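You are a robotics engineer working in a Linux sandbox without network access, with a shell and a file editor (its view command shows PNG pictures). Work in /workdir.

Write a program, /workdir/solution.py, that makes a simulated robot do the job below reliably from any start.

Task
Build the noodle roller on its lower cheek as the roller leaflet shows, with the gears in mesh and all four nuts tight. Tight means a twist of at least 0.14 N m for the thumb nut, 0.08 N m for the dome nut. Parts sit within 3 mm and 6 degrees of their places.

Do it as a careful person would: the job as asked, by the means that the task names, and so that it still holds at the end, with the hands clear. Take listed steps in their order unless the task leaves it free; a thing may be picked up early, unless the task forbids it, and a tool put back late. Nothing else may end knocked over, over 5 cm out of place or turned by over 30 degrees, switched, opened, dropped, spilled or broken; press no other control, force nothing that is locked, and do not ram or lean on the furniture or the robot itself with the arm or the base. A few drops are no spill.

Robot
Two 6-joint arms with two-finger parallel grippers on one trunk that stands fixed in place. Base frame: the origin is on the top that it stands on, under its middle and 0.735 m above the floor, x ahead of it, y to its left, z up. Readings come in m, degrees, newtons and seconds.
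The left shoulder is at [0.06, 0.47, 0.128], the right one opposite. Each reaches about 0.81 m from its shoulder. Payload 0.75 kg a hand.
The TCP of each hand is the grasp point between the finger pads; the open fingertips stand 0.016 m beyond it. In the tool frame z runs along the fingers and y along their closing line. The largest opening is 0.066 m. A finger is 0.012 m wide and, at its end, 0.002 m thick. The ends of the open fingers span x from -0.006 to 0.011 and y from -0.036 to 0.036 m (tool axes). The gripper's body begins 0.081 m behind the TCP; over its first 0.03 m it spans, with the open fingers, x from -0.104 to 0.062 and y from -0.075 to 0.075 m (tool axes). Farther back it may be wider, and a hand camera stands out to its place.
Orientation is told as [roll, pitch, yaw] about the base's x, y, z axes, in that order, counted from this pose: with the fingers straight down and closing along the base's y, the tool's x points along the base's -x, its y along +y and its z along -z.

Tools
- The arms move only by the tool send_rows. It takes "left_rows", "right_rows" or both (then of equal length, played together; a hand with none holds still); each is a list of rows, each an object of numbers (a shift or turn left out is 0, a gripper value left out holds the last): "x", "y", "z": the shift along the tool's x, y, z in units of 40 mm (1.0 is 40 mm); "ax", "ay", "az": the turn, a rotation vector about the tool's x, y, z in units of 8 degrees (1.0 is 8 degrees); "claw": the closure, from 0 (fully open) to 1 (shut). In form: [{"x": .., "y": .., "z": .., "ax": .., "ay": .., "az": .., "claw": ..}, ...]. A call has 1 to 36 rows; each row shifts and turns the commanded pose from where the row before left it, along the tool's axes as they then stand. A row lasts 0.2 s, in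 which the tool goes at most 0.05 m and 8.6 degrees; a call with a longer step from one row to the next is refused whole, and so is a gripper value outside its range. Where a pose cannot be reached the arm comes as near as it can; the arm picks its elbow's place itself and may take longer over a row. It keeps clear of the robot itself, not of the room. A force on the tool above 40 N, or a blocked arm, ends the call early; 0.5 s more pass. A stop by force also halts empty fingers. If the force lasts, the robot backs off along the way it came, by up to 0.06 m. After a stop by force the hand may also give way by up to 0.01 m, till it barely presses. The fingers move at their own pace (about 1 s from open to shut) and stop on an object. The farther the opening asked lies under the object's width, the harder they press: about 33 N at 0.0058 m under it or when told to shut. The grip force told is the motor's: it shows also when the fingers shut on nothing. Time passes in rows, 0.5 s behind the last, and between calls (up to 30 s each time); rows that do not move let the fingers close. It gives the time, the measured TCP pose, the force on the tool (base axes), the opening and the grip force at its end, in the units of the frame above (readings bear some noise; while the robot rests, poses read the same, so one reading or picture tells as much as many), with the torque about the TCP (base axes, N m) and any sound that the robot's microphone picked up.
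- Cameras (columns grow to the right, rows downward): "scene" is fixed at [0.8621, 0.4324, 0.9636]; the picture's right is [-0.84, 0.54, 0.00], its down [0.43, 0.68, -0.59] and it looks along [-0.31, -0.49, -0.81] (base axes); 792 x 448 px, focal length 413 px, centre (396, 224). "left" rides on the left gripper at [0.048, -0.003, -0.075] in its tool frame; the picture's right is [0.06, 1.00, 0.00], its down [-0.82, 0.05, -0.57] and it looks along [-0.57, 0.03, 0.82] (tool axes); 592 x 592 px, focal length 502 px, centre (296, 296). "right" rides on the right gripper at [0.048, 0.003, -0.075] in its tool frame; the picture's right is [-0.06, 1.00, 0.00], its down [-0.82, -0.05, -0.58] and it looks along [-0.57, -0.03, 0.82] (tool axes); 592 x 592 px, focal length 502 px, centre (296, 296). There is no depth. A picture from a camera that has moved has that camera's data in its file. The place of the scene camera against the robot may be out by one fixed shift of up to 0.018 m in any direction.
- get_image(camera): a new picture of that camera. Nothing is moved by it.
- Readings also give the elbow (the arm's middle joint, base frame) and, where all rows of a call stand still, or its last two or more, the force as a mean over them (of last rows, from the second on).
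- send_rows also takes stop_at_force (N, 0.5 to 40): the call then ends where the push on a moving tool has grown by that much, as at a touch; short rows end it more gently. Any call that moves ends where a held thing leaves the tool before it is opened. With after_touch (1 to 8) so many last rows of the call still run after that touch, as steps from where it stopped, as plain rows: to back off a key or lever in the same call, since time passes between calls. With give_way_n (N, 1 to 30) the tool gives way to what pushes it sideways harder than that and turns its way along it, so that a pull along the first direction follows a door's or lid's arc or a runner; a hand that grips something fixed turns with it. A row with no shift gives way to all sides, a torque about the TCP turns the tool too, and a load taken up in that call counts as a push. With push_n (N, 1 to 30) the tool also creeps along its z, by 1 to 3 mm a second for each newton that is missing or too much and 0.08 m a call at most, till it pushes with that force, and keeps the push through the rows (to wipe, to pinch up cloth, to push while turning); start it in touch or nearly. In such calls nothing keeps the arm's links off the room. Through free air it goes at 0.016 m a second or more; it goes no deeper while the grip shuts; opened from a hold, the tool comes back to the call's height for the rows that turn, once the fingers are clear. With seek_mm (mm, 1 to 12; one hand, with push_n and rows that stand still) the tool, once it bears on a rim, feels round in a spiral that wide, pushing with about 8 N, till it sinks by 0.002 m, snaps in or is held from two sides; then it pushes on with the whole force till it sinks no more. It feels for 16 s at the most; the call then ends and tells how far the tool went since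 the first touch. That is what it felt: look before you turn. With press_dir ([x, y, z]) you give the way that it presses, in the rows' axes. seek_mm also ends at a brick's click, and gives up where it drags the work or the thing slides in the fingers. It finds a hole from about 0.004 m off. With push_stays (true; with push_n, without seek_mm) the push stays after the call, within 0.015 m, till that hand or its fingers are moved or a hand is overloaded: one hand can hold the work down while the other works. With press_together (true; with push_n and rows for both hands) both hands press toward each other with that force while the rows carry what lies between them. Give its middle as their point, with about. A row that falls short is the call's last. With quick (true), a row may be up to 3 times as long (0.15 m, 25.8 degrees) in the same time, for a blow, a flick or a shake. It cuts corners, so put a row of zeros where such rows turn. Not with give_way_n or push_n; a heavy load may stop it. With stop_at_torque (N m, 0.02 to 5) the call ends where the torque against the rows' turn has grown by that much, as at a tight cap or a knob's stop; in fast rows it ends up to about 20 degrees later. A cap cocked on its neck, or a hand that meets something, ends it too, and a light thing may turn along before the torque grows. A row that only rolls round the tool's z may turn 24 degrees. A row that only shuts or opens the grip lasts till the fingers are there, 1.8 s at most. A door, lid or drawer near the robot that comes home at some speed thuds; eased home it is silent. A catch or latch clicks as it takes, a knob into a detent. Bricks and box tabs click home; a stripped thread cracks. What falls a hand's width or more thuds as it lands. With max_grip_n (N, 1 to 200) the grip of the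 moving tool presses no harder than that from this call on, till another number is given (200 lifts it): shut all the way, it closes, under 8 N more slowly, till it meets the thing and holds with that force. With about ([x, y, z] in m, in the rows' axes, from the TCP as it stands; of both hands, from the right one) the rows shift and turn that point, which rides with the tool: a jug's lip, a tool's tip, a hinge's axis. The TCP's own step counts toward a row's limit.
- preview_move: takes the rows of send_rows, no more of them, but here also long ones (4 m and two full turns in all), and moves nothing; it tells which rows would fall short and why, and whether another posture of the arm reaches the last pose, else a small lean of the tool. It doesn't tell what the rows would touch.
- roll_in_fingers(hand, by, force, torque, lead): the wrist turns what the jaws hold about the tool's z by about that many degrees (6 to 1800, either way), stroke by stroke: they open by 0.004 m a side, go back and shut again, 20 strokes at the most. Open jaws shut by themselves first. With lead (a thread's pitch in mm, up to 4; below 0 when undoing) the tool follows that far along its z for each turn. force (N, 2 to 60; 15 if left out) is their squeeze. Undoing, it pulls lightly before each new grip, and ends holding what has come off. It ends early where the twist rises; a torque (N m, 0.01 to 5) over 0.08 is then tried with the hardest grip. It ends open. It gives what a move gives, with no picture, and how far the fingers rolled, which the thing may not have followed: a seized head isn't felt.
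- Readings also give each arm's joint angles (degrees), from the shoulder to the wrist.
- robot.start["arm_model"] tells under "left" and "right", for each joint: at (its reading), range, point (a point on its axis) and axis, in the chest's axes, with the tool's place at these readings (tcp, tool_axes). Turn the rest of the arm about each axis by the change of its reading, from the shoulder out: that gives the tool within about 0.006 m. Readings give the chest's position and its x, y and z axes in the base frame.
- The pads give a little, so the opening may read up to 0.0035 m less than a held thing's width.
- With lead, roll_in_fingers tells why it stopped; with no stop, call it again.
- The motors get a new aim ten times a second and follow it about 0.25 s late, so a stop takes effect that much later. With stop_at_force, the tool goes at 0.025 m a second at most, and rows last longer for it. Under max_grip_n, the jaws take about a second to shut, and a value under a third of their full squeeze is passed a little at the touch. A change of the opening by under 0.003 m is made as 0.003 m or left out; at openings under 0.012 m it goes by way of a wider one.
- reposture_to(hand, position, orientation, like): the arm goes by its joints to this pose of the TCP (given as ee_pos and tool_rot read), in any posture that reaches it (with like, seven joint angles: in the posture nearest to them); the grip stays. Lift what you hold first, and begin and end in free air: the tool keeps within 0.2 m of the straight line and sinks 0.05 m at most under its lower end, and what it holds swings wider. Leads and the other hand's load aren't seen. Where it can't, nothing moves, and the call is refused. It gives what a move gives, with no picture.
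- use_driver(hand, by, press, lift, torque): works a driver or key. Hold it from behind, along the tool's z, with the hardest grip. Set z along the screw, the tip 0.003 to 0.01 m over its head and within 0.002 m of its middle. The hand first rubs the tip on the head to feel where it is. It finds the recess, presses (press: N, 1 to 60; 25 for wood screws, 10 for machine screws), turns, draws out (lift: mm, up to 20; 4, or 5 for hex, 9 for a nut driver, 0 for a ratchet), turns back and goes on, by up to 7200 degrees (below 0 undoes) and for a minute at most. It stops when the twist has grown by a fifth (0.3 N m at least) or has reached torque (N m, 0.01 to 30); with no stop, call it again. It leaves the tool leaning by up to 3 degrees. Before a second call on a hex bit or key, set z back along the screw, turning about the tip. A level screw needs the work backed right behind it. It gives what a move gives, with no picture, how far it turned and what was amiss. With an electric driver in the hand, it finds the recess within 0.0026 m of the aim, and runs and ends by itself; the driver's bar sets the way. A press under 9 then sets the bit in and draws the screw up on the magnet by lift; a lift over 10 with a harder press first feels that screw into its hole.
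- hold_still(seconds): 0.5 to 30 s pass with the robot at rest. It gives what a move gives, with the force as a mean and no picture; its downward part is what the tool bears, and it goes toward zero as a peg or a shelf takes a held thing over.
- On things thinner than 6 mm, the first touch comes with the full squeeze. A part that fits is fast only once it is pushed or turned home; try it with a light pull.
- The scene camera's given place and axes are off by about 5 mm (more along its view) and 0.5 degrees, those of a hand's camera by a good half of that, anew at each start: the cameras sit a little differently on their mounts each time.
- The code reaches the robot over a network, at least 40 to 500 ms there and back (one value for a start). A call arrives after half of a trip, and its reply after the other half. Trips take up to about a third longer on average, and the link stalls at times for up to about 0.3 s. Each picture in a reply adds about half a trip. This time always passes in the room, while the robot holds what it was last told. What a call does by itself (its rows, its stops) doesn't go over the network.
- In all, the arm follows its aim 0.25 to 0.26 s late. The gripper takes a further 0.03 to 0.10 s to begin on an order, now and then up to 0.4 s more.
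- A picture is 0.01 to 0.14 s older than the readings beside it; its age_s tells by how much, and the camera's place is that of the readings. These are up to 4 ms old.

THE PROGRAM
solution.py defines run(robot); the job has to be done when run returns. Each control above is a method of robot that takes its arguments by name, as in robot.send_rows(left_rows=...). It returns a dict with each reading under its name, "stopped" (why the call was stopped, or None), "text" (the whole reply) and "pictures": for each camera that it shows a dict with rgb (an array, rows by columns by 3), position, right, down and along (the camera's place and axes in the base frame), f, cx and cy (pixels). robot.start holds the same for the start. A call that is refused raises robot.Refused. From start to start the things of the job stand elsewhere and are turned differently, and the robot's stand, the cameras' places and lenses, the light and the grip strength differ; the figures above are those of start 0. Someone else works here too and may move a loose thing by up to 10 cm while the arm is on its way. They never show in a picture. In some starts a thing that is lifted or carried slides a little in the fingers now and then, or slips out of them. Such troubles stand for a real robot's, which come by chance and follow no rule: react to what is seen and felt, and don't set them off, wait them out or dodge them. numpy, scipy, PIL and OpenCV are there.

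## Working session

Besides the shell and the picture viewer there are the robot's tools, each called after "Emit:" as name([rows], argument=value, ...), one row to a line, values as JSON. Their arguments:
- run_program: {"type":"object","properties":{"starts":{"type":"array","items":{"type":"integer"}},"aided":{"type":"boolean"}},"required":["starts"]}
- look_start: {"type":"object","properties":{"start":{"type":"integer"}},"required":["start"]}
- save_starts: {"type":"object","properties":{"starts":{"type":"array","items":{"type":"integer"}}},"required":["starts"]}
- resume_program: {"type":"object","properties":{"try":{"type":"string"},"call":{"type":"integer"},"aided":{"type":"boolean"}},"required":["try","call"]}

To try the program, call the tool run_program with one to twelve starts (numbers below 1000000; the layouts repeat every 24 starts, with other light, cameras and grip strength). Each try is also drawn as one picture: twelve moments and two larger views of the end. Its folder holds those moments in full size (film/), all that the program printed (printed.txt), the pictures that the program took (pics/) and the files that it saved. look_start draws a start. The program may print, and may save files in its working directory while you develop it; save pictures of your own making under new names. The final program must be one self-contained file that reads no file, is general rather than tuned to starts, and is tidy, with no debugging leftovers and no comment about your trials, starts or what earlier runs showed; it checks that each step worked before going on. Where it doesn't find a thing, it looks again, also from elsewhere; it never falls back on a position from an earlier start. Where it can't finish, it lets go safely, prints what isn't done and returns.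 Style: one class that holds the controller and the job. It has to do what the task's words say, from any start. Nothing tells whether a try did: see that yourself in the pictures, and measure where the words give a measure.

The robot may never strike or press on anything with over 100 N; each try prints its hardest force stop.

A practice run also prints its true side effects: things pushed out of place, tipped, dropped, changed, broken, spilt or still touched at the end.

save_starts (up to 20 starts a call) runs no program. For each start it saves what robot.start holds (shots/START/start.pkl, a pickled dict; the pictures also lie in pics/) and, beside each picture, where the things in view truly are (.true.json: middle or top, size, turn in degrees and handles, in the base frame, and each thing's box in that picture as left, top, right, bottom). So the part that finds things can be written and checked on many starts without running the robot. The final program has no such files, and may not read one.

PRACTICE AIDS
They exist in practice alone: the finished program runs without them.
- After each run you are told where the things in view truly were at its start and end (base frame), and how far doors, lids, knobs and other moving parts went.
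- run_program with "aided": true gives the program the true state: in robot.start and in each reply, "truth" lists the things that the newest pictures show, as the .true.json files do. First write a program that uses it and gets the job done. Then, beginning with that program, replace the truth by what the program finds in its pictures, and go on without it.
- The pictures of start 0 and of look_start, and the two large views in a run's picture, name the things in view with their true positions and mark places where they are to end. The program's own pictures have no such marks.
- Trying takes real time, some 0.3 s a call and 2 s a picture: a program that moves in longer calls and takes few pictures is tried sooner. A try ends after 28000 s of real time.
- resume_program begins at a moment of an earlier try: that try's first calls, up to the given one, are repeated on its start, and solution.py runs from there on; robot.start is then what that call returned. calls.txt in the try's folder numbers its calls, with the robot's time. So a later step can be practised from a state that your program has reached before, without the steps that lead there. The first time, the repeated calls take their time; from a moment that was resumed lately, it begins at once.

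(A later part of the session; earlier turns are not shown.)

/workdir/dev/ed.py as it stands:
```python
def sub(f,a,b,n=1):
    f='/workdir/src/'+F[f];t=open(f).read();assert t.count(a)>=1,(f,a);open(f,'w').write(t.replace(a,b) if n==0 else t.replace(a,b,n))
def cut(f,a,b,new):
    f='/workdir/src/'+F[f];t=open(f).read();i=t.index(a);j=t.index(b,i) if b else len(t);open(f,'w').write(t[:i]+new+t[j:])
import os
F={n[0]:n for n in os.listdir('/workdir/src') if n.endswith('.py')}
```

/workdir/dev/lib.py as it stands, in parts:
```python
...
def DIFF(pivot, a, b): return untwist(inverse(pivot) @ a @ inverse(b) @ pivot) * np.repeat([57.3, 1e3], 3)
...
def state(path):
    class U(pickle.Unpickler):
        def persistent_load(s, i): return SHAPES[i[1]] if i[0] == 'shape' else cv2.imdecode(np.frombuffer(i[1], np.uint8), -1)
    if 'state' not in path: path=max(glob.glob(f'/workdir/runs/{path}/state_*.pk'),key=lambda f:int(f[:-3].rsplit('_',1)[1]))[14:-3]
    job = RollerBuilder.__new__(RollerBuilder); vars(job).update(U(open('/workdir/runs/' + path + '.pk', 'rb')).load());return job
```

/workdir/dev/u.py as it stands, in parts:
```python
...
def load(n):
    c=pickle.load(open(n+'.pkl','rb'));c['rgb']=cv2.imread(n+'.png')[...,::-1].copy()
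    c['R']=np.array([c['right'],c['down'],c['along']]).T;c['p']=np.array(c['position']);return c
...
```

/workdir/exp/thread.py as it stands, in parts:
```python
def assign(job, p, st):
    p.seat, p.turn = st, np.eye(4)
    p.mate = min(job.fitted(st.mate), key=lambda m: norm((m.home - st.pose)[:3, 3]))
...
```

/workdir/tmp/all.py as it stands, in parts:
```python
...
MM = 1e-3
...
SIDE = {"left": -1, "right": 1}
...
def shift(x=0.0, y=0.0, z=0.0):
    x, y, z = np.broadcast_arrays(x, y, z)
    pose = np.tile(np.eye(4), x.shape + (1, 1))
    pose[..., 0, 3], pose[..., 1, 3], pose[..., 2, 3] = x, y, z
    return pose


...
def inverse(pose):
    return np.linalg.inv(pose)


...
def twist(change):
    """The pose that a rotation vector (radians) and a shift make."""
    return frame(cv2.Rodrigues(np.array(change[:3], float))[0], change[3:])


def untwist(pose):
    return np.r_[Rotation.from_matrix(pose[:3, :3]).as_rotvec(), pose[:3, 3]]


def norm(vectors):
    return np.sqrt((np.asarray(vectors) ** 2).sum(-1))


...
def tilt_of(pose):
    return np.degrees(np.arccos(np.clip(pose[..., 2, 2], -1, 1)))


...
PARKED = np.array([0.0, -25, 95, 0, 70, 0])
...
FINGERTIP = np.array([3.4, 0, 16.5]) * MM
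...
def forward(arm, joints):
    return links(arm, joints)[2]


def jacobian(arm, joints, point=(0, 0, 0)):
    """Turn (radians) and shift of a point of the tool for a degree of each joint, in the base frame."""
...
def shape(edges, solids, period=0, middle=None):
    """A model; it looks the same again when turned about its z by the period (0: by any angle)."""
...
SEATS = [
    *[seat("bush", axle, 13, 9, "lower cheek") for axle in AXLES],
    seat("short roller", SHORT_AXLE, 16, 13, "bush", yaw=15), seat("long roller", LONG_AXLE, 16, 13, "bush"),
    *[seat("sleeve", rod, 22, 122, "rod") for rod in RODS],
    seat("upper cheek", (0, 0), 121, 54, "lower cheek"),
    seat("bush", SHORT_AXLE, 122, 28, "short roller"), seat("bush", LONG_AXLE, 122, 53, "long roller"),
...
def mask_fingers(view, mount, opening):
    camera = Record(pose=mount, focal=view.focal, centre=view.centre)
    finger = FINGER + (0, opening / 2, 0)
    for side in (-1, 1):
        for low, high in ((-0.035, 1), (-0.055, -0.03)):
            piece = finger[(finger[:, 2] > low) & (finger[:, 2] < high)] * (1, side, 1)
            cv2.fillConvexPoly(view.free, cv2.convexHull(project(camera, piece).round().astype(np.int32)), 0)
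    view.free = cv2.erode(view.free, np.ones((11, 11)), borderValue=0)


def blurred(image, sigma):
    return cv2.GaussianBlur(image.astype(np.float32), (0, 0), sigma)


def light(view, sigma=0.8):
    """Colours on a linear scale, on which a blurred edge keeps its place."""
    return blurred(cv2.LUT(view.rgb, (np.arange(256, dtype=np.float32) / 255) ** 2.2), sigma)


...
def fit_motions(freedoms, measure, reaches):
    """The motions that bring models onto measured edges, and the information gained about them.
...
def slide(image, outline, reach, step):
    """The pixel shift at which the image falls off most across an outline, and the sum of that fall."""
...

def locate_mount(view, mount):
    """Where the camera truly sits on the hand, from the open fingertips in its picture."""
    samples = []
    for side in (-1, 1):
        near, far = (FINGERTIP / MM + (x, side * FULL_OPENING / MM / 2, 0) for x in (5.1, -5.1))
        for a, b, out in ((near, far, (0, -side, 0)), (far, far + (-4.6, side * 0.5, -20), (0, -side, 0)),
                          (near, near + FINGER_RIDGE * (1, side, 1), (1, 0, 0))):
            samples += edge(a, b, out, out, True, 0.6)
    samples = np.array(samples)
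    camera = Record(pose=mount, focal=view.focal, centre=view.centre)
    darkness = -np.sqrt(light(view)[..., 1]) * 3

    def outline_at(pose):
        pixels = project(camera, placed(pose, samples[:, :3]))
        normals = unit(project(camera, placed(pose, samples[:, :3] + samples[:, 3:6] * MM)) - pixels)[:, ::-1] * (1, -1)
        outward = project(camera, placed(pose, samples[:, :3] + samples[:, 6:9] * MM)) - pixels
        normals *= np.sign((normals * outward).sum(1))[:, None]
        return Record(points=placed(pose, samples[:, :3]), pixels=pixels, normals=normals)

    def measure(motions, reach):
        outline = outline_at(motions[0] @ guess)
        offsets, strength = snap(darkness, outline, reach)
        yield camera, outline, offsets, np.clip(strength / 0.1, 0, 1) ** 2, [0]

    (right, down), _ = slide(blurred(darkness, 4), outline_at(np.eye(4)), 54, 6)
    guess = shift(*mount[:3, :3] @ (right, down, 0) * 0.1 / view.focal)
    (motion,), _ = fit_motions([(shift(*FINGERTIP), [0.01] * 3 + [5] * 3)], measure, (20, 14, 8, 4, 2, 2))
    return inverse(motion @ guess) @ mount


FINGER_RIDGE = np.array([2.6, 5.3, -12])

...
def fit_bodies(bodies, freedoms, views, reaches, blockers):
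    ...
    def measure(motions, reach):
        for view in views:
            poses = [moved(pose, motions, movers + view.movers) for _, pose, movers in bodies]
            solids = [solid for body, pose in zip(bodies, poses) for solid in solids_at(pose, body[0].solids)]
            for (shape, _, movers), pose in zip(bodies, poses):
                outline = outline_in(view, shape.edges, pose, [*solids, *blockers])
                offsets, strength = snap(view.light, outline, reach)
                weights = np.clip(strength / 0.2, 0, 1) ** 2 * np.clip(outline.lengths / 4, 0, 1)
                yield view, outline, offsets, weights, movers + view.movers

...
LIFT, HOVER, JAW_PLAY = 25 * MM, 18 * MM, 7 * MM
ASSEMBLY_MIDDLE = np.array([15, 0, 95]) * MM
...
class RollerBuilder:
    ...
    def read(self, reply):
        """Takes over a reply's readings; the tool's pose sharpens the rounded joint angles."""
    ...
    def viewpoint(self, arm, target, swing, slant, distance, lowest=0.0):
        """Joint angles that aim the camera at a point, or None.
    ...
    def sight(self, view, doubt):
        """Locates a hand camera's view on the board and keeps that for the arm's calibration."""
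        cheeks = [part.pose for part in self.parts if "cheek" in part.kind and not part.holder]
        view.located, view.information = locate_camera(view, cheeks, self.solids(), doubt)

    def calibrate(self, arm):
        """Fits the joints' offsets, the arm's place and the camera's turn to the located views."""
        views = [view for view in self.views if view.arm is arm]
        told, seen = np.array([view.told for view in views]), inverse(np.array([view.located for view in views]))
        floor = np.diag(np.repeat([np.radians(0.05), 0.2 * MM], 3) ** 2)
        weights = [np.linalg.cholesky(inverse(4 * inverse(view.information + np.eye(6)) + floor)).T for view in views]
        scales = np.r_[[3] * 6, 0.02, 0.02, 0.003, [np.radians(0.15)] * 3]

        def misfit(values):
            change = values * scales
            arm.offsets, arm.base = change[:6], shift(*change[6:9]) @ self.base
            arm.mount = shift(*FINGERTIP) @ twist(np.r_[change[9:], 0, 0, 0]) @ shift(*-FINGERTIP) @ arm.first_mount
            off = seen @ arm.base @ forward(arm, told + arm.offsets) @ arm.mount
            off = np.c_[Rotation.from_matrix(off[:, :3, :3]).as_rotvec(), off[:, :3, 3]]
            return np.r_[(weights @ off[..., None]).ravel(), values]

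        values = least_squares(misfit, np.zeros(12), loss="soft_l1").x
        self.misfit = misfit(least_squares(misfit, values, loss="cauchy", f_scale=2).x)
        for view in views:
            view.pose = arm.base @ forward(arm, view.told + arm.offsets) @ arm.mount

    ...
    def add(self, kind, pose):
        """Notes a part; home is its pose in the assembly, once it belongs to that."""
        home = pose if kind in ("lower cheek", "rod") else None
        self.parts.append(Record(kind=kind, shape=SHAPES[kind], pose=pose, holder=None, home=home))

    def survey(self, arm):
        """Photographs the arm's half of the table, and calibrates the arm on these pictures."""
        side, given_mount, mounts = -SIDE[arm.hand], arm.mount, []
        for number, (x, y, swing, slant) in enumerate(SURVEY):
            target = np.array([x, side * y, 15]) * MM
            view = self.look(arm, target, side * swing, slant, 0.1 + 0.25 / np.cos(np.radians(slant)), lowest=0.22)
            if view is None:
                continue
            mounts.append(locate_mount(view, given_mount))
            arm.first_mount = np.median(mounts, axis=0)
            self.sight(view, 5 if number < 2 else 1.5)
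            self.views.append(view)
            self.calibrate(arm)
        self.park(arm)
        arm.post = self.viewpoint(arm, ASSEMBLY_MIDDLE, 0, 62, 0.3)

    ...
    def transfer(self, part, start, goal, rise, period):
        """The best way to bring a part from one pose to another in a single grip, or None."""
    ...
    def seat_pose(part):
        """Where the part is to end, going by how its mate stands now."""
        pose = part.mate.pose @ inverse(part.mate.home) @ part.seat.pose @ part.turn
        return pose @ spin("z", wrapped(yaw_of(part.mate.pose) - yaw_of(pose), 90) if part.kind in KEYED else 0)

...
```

View /workdir/tmp/a.jpg

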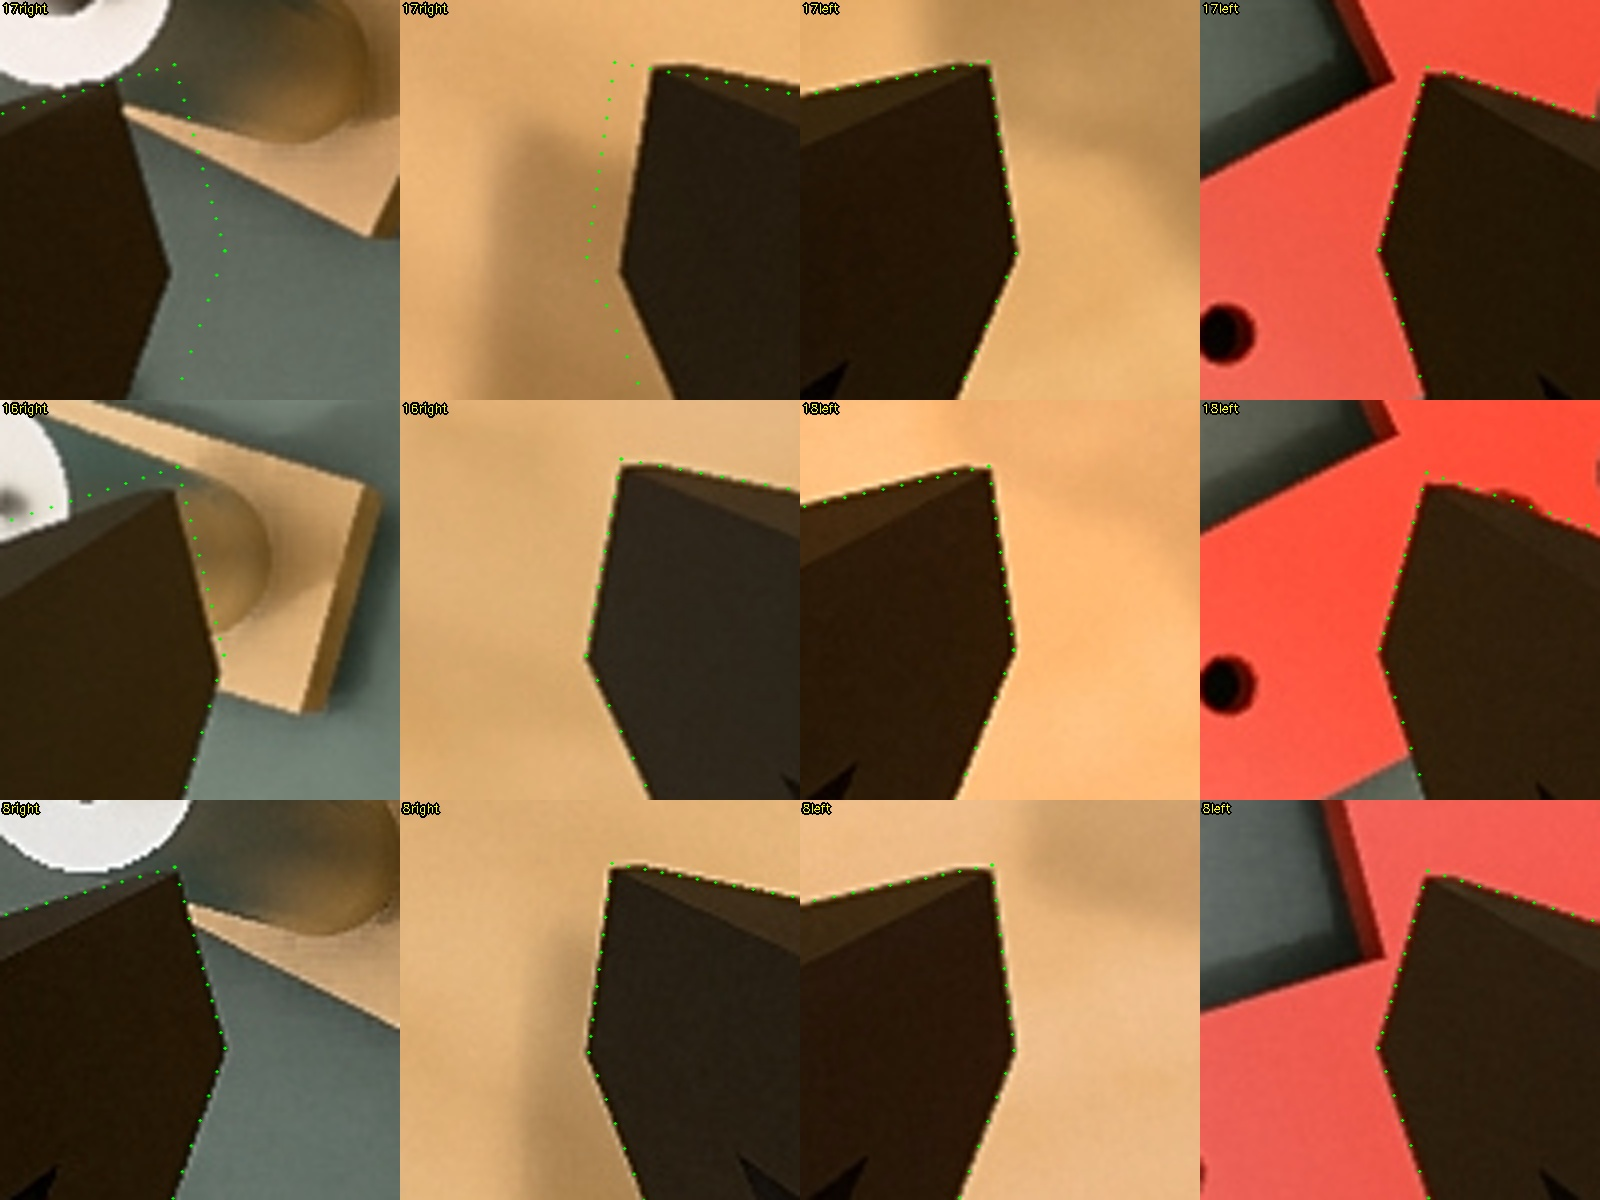

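```bash
cd /workdir && cat > tmp/e.py <<'E'
exec(open('dev/ed.py').read())
sub('c','''def locate_mount(view, mount):
    """Where the camera truly sits on the hand, from the open fingertips in its picture."""''','''def locate_mount(views, mount):
    """Where the camera truly sits on the hand, from the open fingertips in its pictures."""''')
sub('c','''    camera = Record(pose=mount, focal=view.focal, centre=view.centre)
    darkness = -np.sqrt(light(view)[..., 1]) * 3
''','''    camera = Record(pose=mount, focal=views[0].focal, centre=views[0].centre)
    darkness = -3 * np.sqrt(np.mean([light(view)[..., 1] for view in views], axis=0))
''')
cut('c','''    (right, down), _ = slide(blurred(darkness, 4)''','''FINGER_RIDGE = ''','''    soft, trials = blurred(darkness, 3), []
    for depth in np.arange(-12, 13, 2) * MM:
        (right, down), score = slide(soft, outline_at(shift(*mount[:3, 2] * depth)), 60, 4)
        trials.append((score, *mount[:3, :3] @ (right * 0.1 / camera.focal, down * 0.1 / camera.focal, depth)))
    guess = shift(*max(trials)[1:])
    (motion,), _ = fit_motions([(shift(*FINGERTIP), [0.01, 0.01, 0.4, 5, 5, 5])], measure, (14, 8, 4, 2, 2))
    return inverse(motion @ guess) @ mount


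''')
sub('d','side, given_mount, mounts = -SIDE[arm.hand], arm.mount, []','side, given_mount, views = -SIDE[arm.hand], arm.mount, []')
sub('d','''            mounts.append(locate_mount(view, given_mount))
            arm.first_mount = np.median(mounts, axis=0)
''','''            views.append(view)
            arm.first_mount = locate_mount(views, given_mount)
''')
sub('d','[np.radians(0.15)] * 3]','np.radians([0.3, 0.3, 0.05])]')
E
python3 tmp/e.py; cat > tmp/t.py <<'E'
exec(open('/workdir/dev/lib.py').read())
for r in [f'018_start{s}' for s in (17,6,8,9,12,16,18,20)]+['015_start1','015_start13']:
  job=state(r+'/state_91');s=int(r.split('start')[1])
  S=pickle.load(open(f'shots/{s}/start.pkl','rb'));j0=RollerBuilder(Record(start=S))
  for h,a in job.arms.items():
    V=[v for v in job.views if v.arm is a];m0=j0.arms[h].mount
    a.first_mount=locate_mount(V,m0);print(s,h,DIFF(shift(*m0[:3,3]),a.first_mount,m0)[2:],end=' ')
    for k in range(2):
        job.calibrate(a)
        for v in V: job.sight(v,.5)
    job.calibrate(a);m=norm(job.misfit[:-12].reshape(-1,6));print(job.misfit[-3:]*(.3,.3,.05),m.round(1))
E
python3 tmp/t.py
```

```text
17 left [-0.06 -2.26  0.21 -1.19] [-0.1  -0.01  0.  ] [2.  1.7 1.  0.9 1.2 1.3 0.8 1.2 8.6 1.9 0.9 1.5 3.2 2.5]
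17 right [ 0.19 -4.7   0.27  7.37] [ 0.05  0.27 -0.  ] [0.7 1.3 0.9 0.8 0.7 0.8 1.  0.8 1.9 0.6 1.  0.7 0.9 0.7]
6 left [-0.17 -1.53 -1.77  3.77] [ 0.03 -0.1   0.  ] [2.5 2.7 0.8 0.6 1.  1.3 1.4 1.  2.6 2.7 1.3 0.9 2.  1.8]
6 right [-0.15 -2.64 -0.17  1.73] [-0.05  0.13 -0.  ] [1.1 1.5 0.8 0.4 0.3 1.2 0.4 0.7 1.  1.7 6.8 1.8 1.4 0.8]
8 left [-0.07 -0.44 -2.84 -3.6 ] [0.12 0.05 0.  ] [1.1 0.5 0.5 0.5 0.3 0.6 0.5 0.4 1.1 1.8 0.7 0.5 0.3 0.9]
8 right [ 0.12 -1.93  2.51 -2.33] [-0.16 -0.06 -0.  ] [1.4 0.9 1.  0.7 0.8 1.8 0.6 1.6 3.2 1.4 4.  3.9 2.9 1.8]
9 left [-0.3   0.68 -1.06 -2.19] [ 0.23  0.28 -0.  ] [1.1 1.2 1.1 0.8 1.3 0.3 1.  0.4 0.9 1.  1.1 1.  1.3 0.8]
9 right [ 0.38 -3.15  2.09  1.45] [ 0.02 -0.09  0.  ] [0.8 1.1 0.3 0.6 0.5 0.3 1.6 0.9 2.4 0.2 6.5 0.5 1.4 1.3]
12 left [-0.32 -0.82  1.58  0.34] [0.08 0.02 0.  ] [0.6 0.7 0.4 0.7 0.4 0.7 0.9 0.7 0.9 1.8 0.7 0.6 1.1 0.9]
12 right [ 0.21 -1.2  -0.97 -2.9 ] [ 0.07 -0.02 -0.  ] [1.2 1.6 0.5 1.1 1.  1.2 0.9 0.8 2.5 0.5 7.1 1.1 1.9 1.2]
16 left [ 0.33 -1.91  3.    2.09] [-0.18 -0.   -0.  ] [1.  0.8 1.2 0.3 0.7 0.6 0.7 0.7 4.4 1.6 0.5 0.6 2.  1.2]
16 right [ 0.72 -2.03 -3.98  3.42] [-0.2  -0.09 -0.  ] [3.2 2.9 1.1 1.4 1.8 1.8 0.6 1.  3.1 2.3 7.5 2.6 1.7 3.3]
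18 left [-0.36  1.52 -0.63 -1.88] [-0.03  0.44  0.  ] [2.4 2.8 1.1 0.8 1.6 1.1 2.  0.6 1.9 1.7 1.4 1.  2.5 1.6]
18 right [-0.03  1.73  1.78  1.26] [-0.01  0.02  0.  ] [0.5 0.5 0.6 0.2 0.7 0.3 0.3 0.5 0.9 0.2 0.6 0.3 0.6 0.9]
20 left [-0.12 -2.67  1.13  3.16] [ 0.21  0.03 -0.  ] [2.4 2.2 0.6 1.1 1.2 0.5 0.9 1.2 2.2 1.1 1.1 1.2 2.  1.7]
20 right [ 0.05 -2.49  2.17 -1.79] [-0.04  0.09 -0.  ] [1.3 1.5 0.5 0.6 0.5 1.6 1.3 0.5 1.4 1.5 6.5 1.3 2.4 1.1]Traceback (most recent call last):
  File "/workdir/tmp/t.py", line 3, in <module>
    job=state(r+'/state_91');s=int(r.split('start')[1])
  File "<string>", line 88, in state
FileNotFoundError: [Errno 2] No such file or directory: '/workdir/runs/015_start1/state_91.pk'
```

```bash
cd /workdir && cat > tmp/t.py <<'E'
exec(open('/workdir/dev/lib.py').read())
for s,h in ((16,'right'),(18,'left'),(20,'left'),(8,'right'),(17,'left'),(6,'left'),(18,'right')):
    job=state(f'018_start{s}/state_91');a=job.arms[h]
    S=pickle.load(open(f'shots/{s}/start.pkl','rb'));j0=RollerBuilder(Record(start=S))
    V=[v for v in job.views if v.arm is a];m0=j0.arms[h].mount;print(s,h,end=': ')
    for f in (.985,.99,.995,1,1.005,1.01,1.015):
        for v in V: v.focal=502.5*f
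        a.first_mount=locate_mount(V,m0)
        for k in range(2):
            for v in V: job.sight(v,.5)
            job.calibrate(a)
        m=norm(job.misfit[:-12].reshape(-1,6));print('%.2f(z%.1f)'%(np.sort(m)[:-1].mean(),(a.base-job.base)[2,3]*1e3),end=' ')
    print()
E
python3 tmp/t.py
```

```text
16 right: 2.70(z-0.2) 2.21(z0.2) 2.01(z0.1) 2.05(z-0.0) 2.36(z-0.1) 2.82(z-0.1) 3.06(z0.1) 
18 left: 2.42(z1.1) 2.01(z1.2) 1.70(z1.1) 1.54(z0.8) 1.67(z0.3) 1.96(z0.2) 2.39(z0.7) 
20 left: 2.44(z-2.0) 1.84(z-1.6) 1.40(z-1.4) 1.32(z-1.7) 1.55(z-2.1) 1.97(z-2.3) 2.54(z-2.0) 
8 right: 2.64(z-1.5) 2.15(z-1.1) 1.79(z-1.2) 1.70(z-1.5) 1.84(z-1.6) 2.06(z-1.6) 2.41(z-1.8) 
17 left: 2.81(z-4.5) 2.16(z-3.1) 1.64(z-2.1) 1.55(z-1.5) 1.90(z-0.9) 2.47(z-0.1) 3.14(z1.1) 
6 left: 2.88(z0.1) 2.24(z0.9) 1.71(z1.5) 1.51(z1.8) 1.74(z2.2) 2.32(z2.8) 2.97(z3.7) 
18 right: 1.79(z-0.5) 1.23(z0.3) 0.69(z0.3) 0.49(z-0.1) 0.84(z-0.4) 1.36(z-0.2) 1.87(z0.5) 
```

```bash
cd /workdir && cat > tmp/t.py <<'E'
exec(open('/workdir/dev/lib.py').read())
for s,h in ((16,'right'),(18,'left'),(20,'left'),(20,'right'),(8,'right'),(17,'left'),(6,'left'),(12,'right'),(9,'left'),(18,'right')):
    job=state(f'018_start{s}/state_91');arm=a=job.arms[h]
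    S=pickle.load(open(f'shots/{s}/start.pkl','rb'));j0=RollerBuilder(Record(start=S))
    views=V=[v for v in job.views if v.arm is a];m0=j0.arms[h].mount;print(s,h,end=': ')
    a.first_mount=locate_mount(V,m0)
    for k in range(2):
        job.calibrate(a)
        for v in V: v.pose=v.located if k else v.pose;job.sight(v,.5)
    told, seen = np.array([view.told for view in views]), inverse(np.array([view.located for view in views]))
    floor = np.diag(np.repeat([np.radians(0.05), 0.2 * MM], 3) ** 2)
    weights = [np.linalg.cholesky(inverse(4 * inverse(view.information + np.eye(6)) + floor)).T for view in views]
    G=np.array([jacobian(a,t,(0,0,-.1))[5] for t in told])*57.3
    for name,sl,sc in (('none',slice(0,0),0),('flex',slice(12,18),5),('tilt',slice(18,20),.02),('mshift',slice(20,23),.01),('gain',slice(23,29),.03)):
        scales = np.r_[[3] * 6, 0.02, 0.02, 0.003, np.radians([.3,.3,.05]),np.zeros(17)];scales[sl]=sc
        def misfit(values):
            c = values * scales
            off = seen @ shift(*c[6:9]) @twist(np.r_[c[18:20],0,0,0,0])@ job.base @ forward(arm, told + c[:6]+G*c[12:18]+(told-told.mean(0))*c[23:29]) @ shift(*FINGERTIP) @ twist(np.r_[c[9:12], c[20:23]]) @ shift(*-FINGERTIP) @ arm.first_mount
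            off = np.c_[Rotation.from_matrix(off[:, :3, :3]).as_rotvec(), off[:, :3, 3]]
            return np.r_[(weights @ off[..., None]).ravel(), values]
        x=least_squares(misfit, np.zeros(29), loss="soft_l1").x;m=norm(misfit(x)[:-29].reshape(-1,6))
        print(name,'%.2f'%np.sort(m)[:-1].mean(),(x*scales)[sl]*{'tilt':57.3,'mshift':1e3,'gain':100}.get(name,1) if name!='gain' else '',end=' ')
    print()
E
python3 tmp/t.py | sed -E 's/ +/ /g'
```

```text
16 right: none 2.11 [] flex 1.79 [-0. -0.75 2.09 1. -2.42 0. ] tilt 0.75 [-0.06 -0.72] mshift 2.05 [ 0.32 -0.23 -0.34] gain 1.82 
18 left: none 1.61 [] flex 1.59 [ 0. -0.31 1.16 -1.06 -0.97 0. ] tilt 0.77 [ 0.16 -0.36] mshift 1.56 [ 0.38 -0.21 -0.44] gain 1.58 
20 left: none 1.35 [] flex 1.26 [-0. 0.43 0.17 0.86 -0.6 0. ] tilt 0.50 [-0.18 0.26] mshift 1.35 [ 0.12 0.1 -0.1 ] gain 1.26 
20 right: none 1.22 [] flex 1.04 [ 0. 0.68 -0.55 0.82 0.42 0. ] tilt 0.59 [0.11 0.27] mshift 1.21 [-0.11 -0.06 0.04] gain 1.04 
8 right: none 1.78 [] flex 1.59 [-0. 0.39 -1.72 0.2 2.39 0. ] tilt 1.14 [0.19 0.25] mshift 1.77 [-0.09 0.33 0.36] gain 1.64 
17 left: none 1.62 [] flex 1.58 [-0. 0.06 1.33 -2.42 -0.74 0. ] tilt 0.95 [-0.23 0.26] mshift 1.57 [-0.12 -0.64 0.09] gain 1.51 
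6 left: none 1.58 [] flex 1.45 [-0. -0.27 0.79 1.08 -1.66 0. ] tilt 0.69 [ 0.02 -0.46] mshift 1.57 [ 0.13 0.04 -0.4 ] gain 1.50 
12 right: none 1.25 [] flex 1.15 [ 0. -0.46 0.06 0.25 -0.08 0. ] tilt 0.51 [-0.18 -0.26] mshift 1.20 [0.2 0.51 0.08] gain 1.15 
9 left: none 0.94 [] flex 0.86 [ 0. -0.24 0.57 -1.53 -0.31 0. ] tilt 0.75 [-0.25 -0.21] mshift 0.83 [ 0.4 0.07 -0.55] gain 0.75 
18 right: none 0.50 [] flex 0.44 [-0. 0.13 0.66 -0.75 -1.14 0. ] tilt 0.47 [0. 0.07] mshift 0.47 [ 0.18 0.05 -0.29] gain 0.45 
```

```bash
cd /workdir && cat > tmp/e.py <<'E'
exec(open('dev/ed.py').read())
cut('d','''        scales = np.r_[[3] * 6, 0.02''','''            off = seen @ arm.base''','''        scales = np.r_[[3] * 6, np.radians([0.35, 0.35, 0]), 0.02, 0.02, 0.003, np.radians([0.3, 0.3])]

        def misfit(values):
            change = values * scales
            arm.offsets, arm.base = change[:6], self.base @ about(arm.shoulder, twist(change[6:12]))
            arm.mount = about(FINGERTIP, twist(np.r_[change[12:], 0, 0, 0, 0])) @ arm.first_mount
''')
cut('d','''        values = least_squares(misfit, np.zeros(12)''','''        for view in views:
            view.pose = arm.base''','''        values = least_squares(misfit, 0 * scales, loss="soft_l1").x
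        misfit(least_squares(misfit, values, loss="cauchy", f_scale=2).x)
''')
sub('a','''def untwist(pose):''','''def about(point, motion):
    return shift(*point) @ motion @ shift(*-point)


def untwist(pose):''')
E
python3 tmp/e.py
cat >> dev/lib.py <<'E'
def layout(s):
    D=pickle.load(open(f'/workdir/lay/{s}.pk','rb'));job=RollerBuilder(Record(start=pickle.load(open(f'/workdir/shots/{s}/start.pkl','rb'))))
    for h,a in job.arms.items(): vars(a).update(D['arms'][h]);a.told=PARKED.copy()
    for k,p in D['parts']: job.add(k,p)
    job.leaflet,job.base=D['leaflet'],D['base'];job.fixtures.append(job.leaflet)
    for a in job.arms.values(): a.post=job.viewpoint(a,ASSEMBLY_MIDDLE,0,62,.3)
    return job
E
cat > tmp/t.py <<'E'
exec(open('/workdir/dev/lib.py').read())
exec(open('exp/thread.py').read())
for s in map(int,sys.argv[1:]):
    job=layout(s);t=time.time();o=[]
    for st in SEATS:
        job.known_efforts={};R=[]
        for p in [p for p in job.parts if p.kind == st.kind and p.home is None]:
            assign(job,p,st);plan=job.transfer(p,p.pose,job.seat_pose(p),st.depth+HOVER,p.shape.period);R.append((plan.cost if plan else 99,p,plan))
        c,p,plan=min(R,key=lambda r:r[0]);o.append(f'{st.kind[:2]}:{c:.0f}{plan.arm.hand[0]}{plan.lean}' if plan else f'{st.kind[:2].upper()}!t{tilt_of(p.pose):.0f}');p.pose=p.home=st.pose
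    print(s,*o,'%.0fs'%(time.time()-t),flush=True)
E
export OMP_NUM_THREADS=1; python3 tmp/t.py $(seq 0 2 23) > tmp/o0 & python3 tmp/t.py $(seq 1 2 23) > tmp/o1; wait; sort -n tmp/o0 tmp/o1
```

```text
Still running in the background as job /tmp/bash_jobs.1000/1a51f0293fe7 (pid 5296).
```

```bash
cd /workdir && sort -n tmp/o0 tmp/o1; top -bn1 | head -12
```

```text
0 bu:4r-36 bu:11r-27 sh:5r-21 lo:7r-51 sl:7r45 sl:5r-54 sl:4r24 up:14l48 bu:10l-54 BU!t75 th:8l54 th:3l30 th:14l-54 ge:7l45 ge:11l-51 CR!t88 do:5l42 105s
1 bu:5r-36 bu:11r-45 sh:6r-27 lo:8r45 sl:9r-48 sl:8r-66 sl:4r45 up:12l39 bu:3r-27 BU!t73 th:6l-54 th:5l-39 TH!t180 ge:6l39 ge:15r-57 cr:13l-54 do:4r33 102s
2 bu:5r-39 bu:9r-48 sh:6r-27 lo:8r42 sl:9r-48 sl:8r-54 sl:4r42 up:12l39 bu:3r27 bu:6l-45 th:6l-54 th:3l24 TH!t180 ge:3r-30 ge:5l-36 cr:10l-39 do:4l39 118s
3 bu:4r-36 bu:4r9 sh:5r-12 lo:7r-48 sl:5r42 sl:5r54 sl:3r-12 up:11l33 bu:2r-12 bu:5r39 th:3r-24 th:2l-18 th:6l-42 ge:3r33 ge:4l36 CR!t100 do:7r-48 153s
4 bu:4l-36 bu:11r-48 sh:6r-27 lo:8r39 sl:5l42 sl:7l57 sl:4r24 up:9l12 bu:3r30 BU!t180 th:3l27 th:2l0 th:3l33 ge:9l-36 ge:9l-63 cr:3l-21 do:3l-24 131s
5 bu:3r-36 bu:4r9 sh:5r-15 lo:7r-51 sl:5r42 sl:5r-54 sl:3r21 up:10l24 bu:3r-18 BU!t180 th:4l36 th:2l-18 th:7r-51 ge:4l-27 ge:4l-33 cr:9r-30 do:3l24 115s
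6 bu:4r-36 bu:5r9 sh:5r-15 lo:7r-48 sl:5r42 sl:5r-54 sl:3r21 up:10l24 bu:3r-24 BU!t180 th:4l33 th:2l12 th:4r-33 ge:5l-30 ge:9r-45 CR!t12 DO!t177 183s
7 bu:3r-36 bu:5l-6 sh:6r-21 lo:8r42 sl:6l51 sl:8r-60 sl:4r24 up:10l15 bu:3r-27 bu:5r57 th:3l24 th:2l6 th:4l33 ge:6r-48 ge:5l-27 cr:6l-24 do:3l27 147s
8 bu:4r-36 bu:11r-48 sh:6r-27 lo:8r48 sl:8r-48 sl:7r-69 sl:4r45 up:10l24 bu:3r-27 bu:7r-51 th:4l36 th:2l-12 th:6l33 ge:4r-39 ge:14r-51 CR!t11 do:3l27 123s
9 bu:4r36 bu:4r9 sh:5r-15 lo:7r48 sl:5r42 sl:5r51 sl:3r21 up:12l42 bu:2r12 bu:3r30 th:6l54 th:3l30 th:6r-48 ge:3r-24 ge:6l-36 cr:10l-36 do:5l-39 104s
10 bu:4r-9 bu:3r9 sh:5r-6 lo:7r6 sl:4r24 sl:5r45 sl:3r-9 up:11l33 bu:2r15 bu:2r9 th:2r12 th:3l-27 th:2r-30 ge:8l-54 ge:5l-36 cr:7l-33 do:4l33 202s
11 bu:3r-36 bu:3r9 sh:5r-12 lo:7r21 sl:5r42 sl:5r-54 sl:3r-9 up:10l21 bu:2r-9 bu:3l24 th:3l30 th:2l9 th:4l36 ge:4l-27 ge:5l-27 CR!t89 do:2l-24 169s
12 bu:4r-36 bu:10r-45 sh:6r-21 lo:8r-51 sl:7r45 sl:6r51 sl:4r-24 up:11l33 bu:3r-21 bu:6l45 th:4r-33 th:2l-21 th:7l-51 ge:5l-39 ge:5r-45 cr:7l33 DO!t180 123s
13 bu:3r-36 bu:3r9 sh:5r-12 lo:7r-51 sl:5r42 sl:5r-54 sl:3r-9 up:10l27 bu:2r12 bu:5r42 th:3r33 th:2l-15 th:4l54 ge:2r15 ge:4l-27 cr:8l33 do:3l30 168s
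14 bu:2l9 bu:7l-15 sh:6r30 lo:9r42 sl:5l-42 sl:6l51 sl:5r45 up:9l-12 bu:3r-33 bu:5r48 th:2l-18 th:1l-3 TH!t180 ge:2l15 ge:3l-27 cr:8l-15 do:5l-48 188s
15 bu:3r-36 bu:10r-48 sh:5r-12 lo:7r-48 sl:5r-42 sl:5r51 sl:3r-9 up:11l30 bu:5l45 BU!t180 th:3r24 th:3l-27 th:7l-42 ge:5l30 ge:4l36 cr:12l45 do:4l30 111s
top - 01:05:39 up  4:12,  0 users,  load average: 1.26, 1.76, 1.59
Tasks: 81 total, 2 running, 79 sleep, 0 d-sleep, 0 stopped, 0 zombie
%Cpu(s): 51.2 us,  0.0 sy,  0.0 ni, 43.9 id,  0.0 wa,  0.0 hi,  0.0 si,  4.9 st 
MiB Mem :   3984.7 total,   3377.5 free,    398.1 used,    436.1 buff/cache     
MiB Swap:      0.0 total,      0.0 free,      0.0 used.   3586.7 avail Mem 

  PID USER      PR  NI    VIRT    RES    SHR S  %CPU  %MEM     TIME+ COMMAND
 5302 agent     20   0  436212 119436  51564 R  93.9   2.9  18:07.15 python3.13
    1 root      10 -10   65964  13552   9952 S   0.0   0.3   0:44.02 process_a+
    2 root      20   0       0      0      0 S   0.0   0.0   0:00.00 kthreadd
    3 root      20   0       0      0      0 S   0.0   0.0   0:00.00 pool_work+
    4 root       0 -20       0      0      0 I   0.0   0.0   0:00.00 kworker/R+
```

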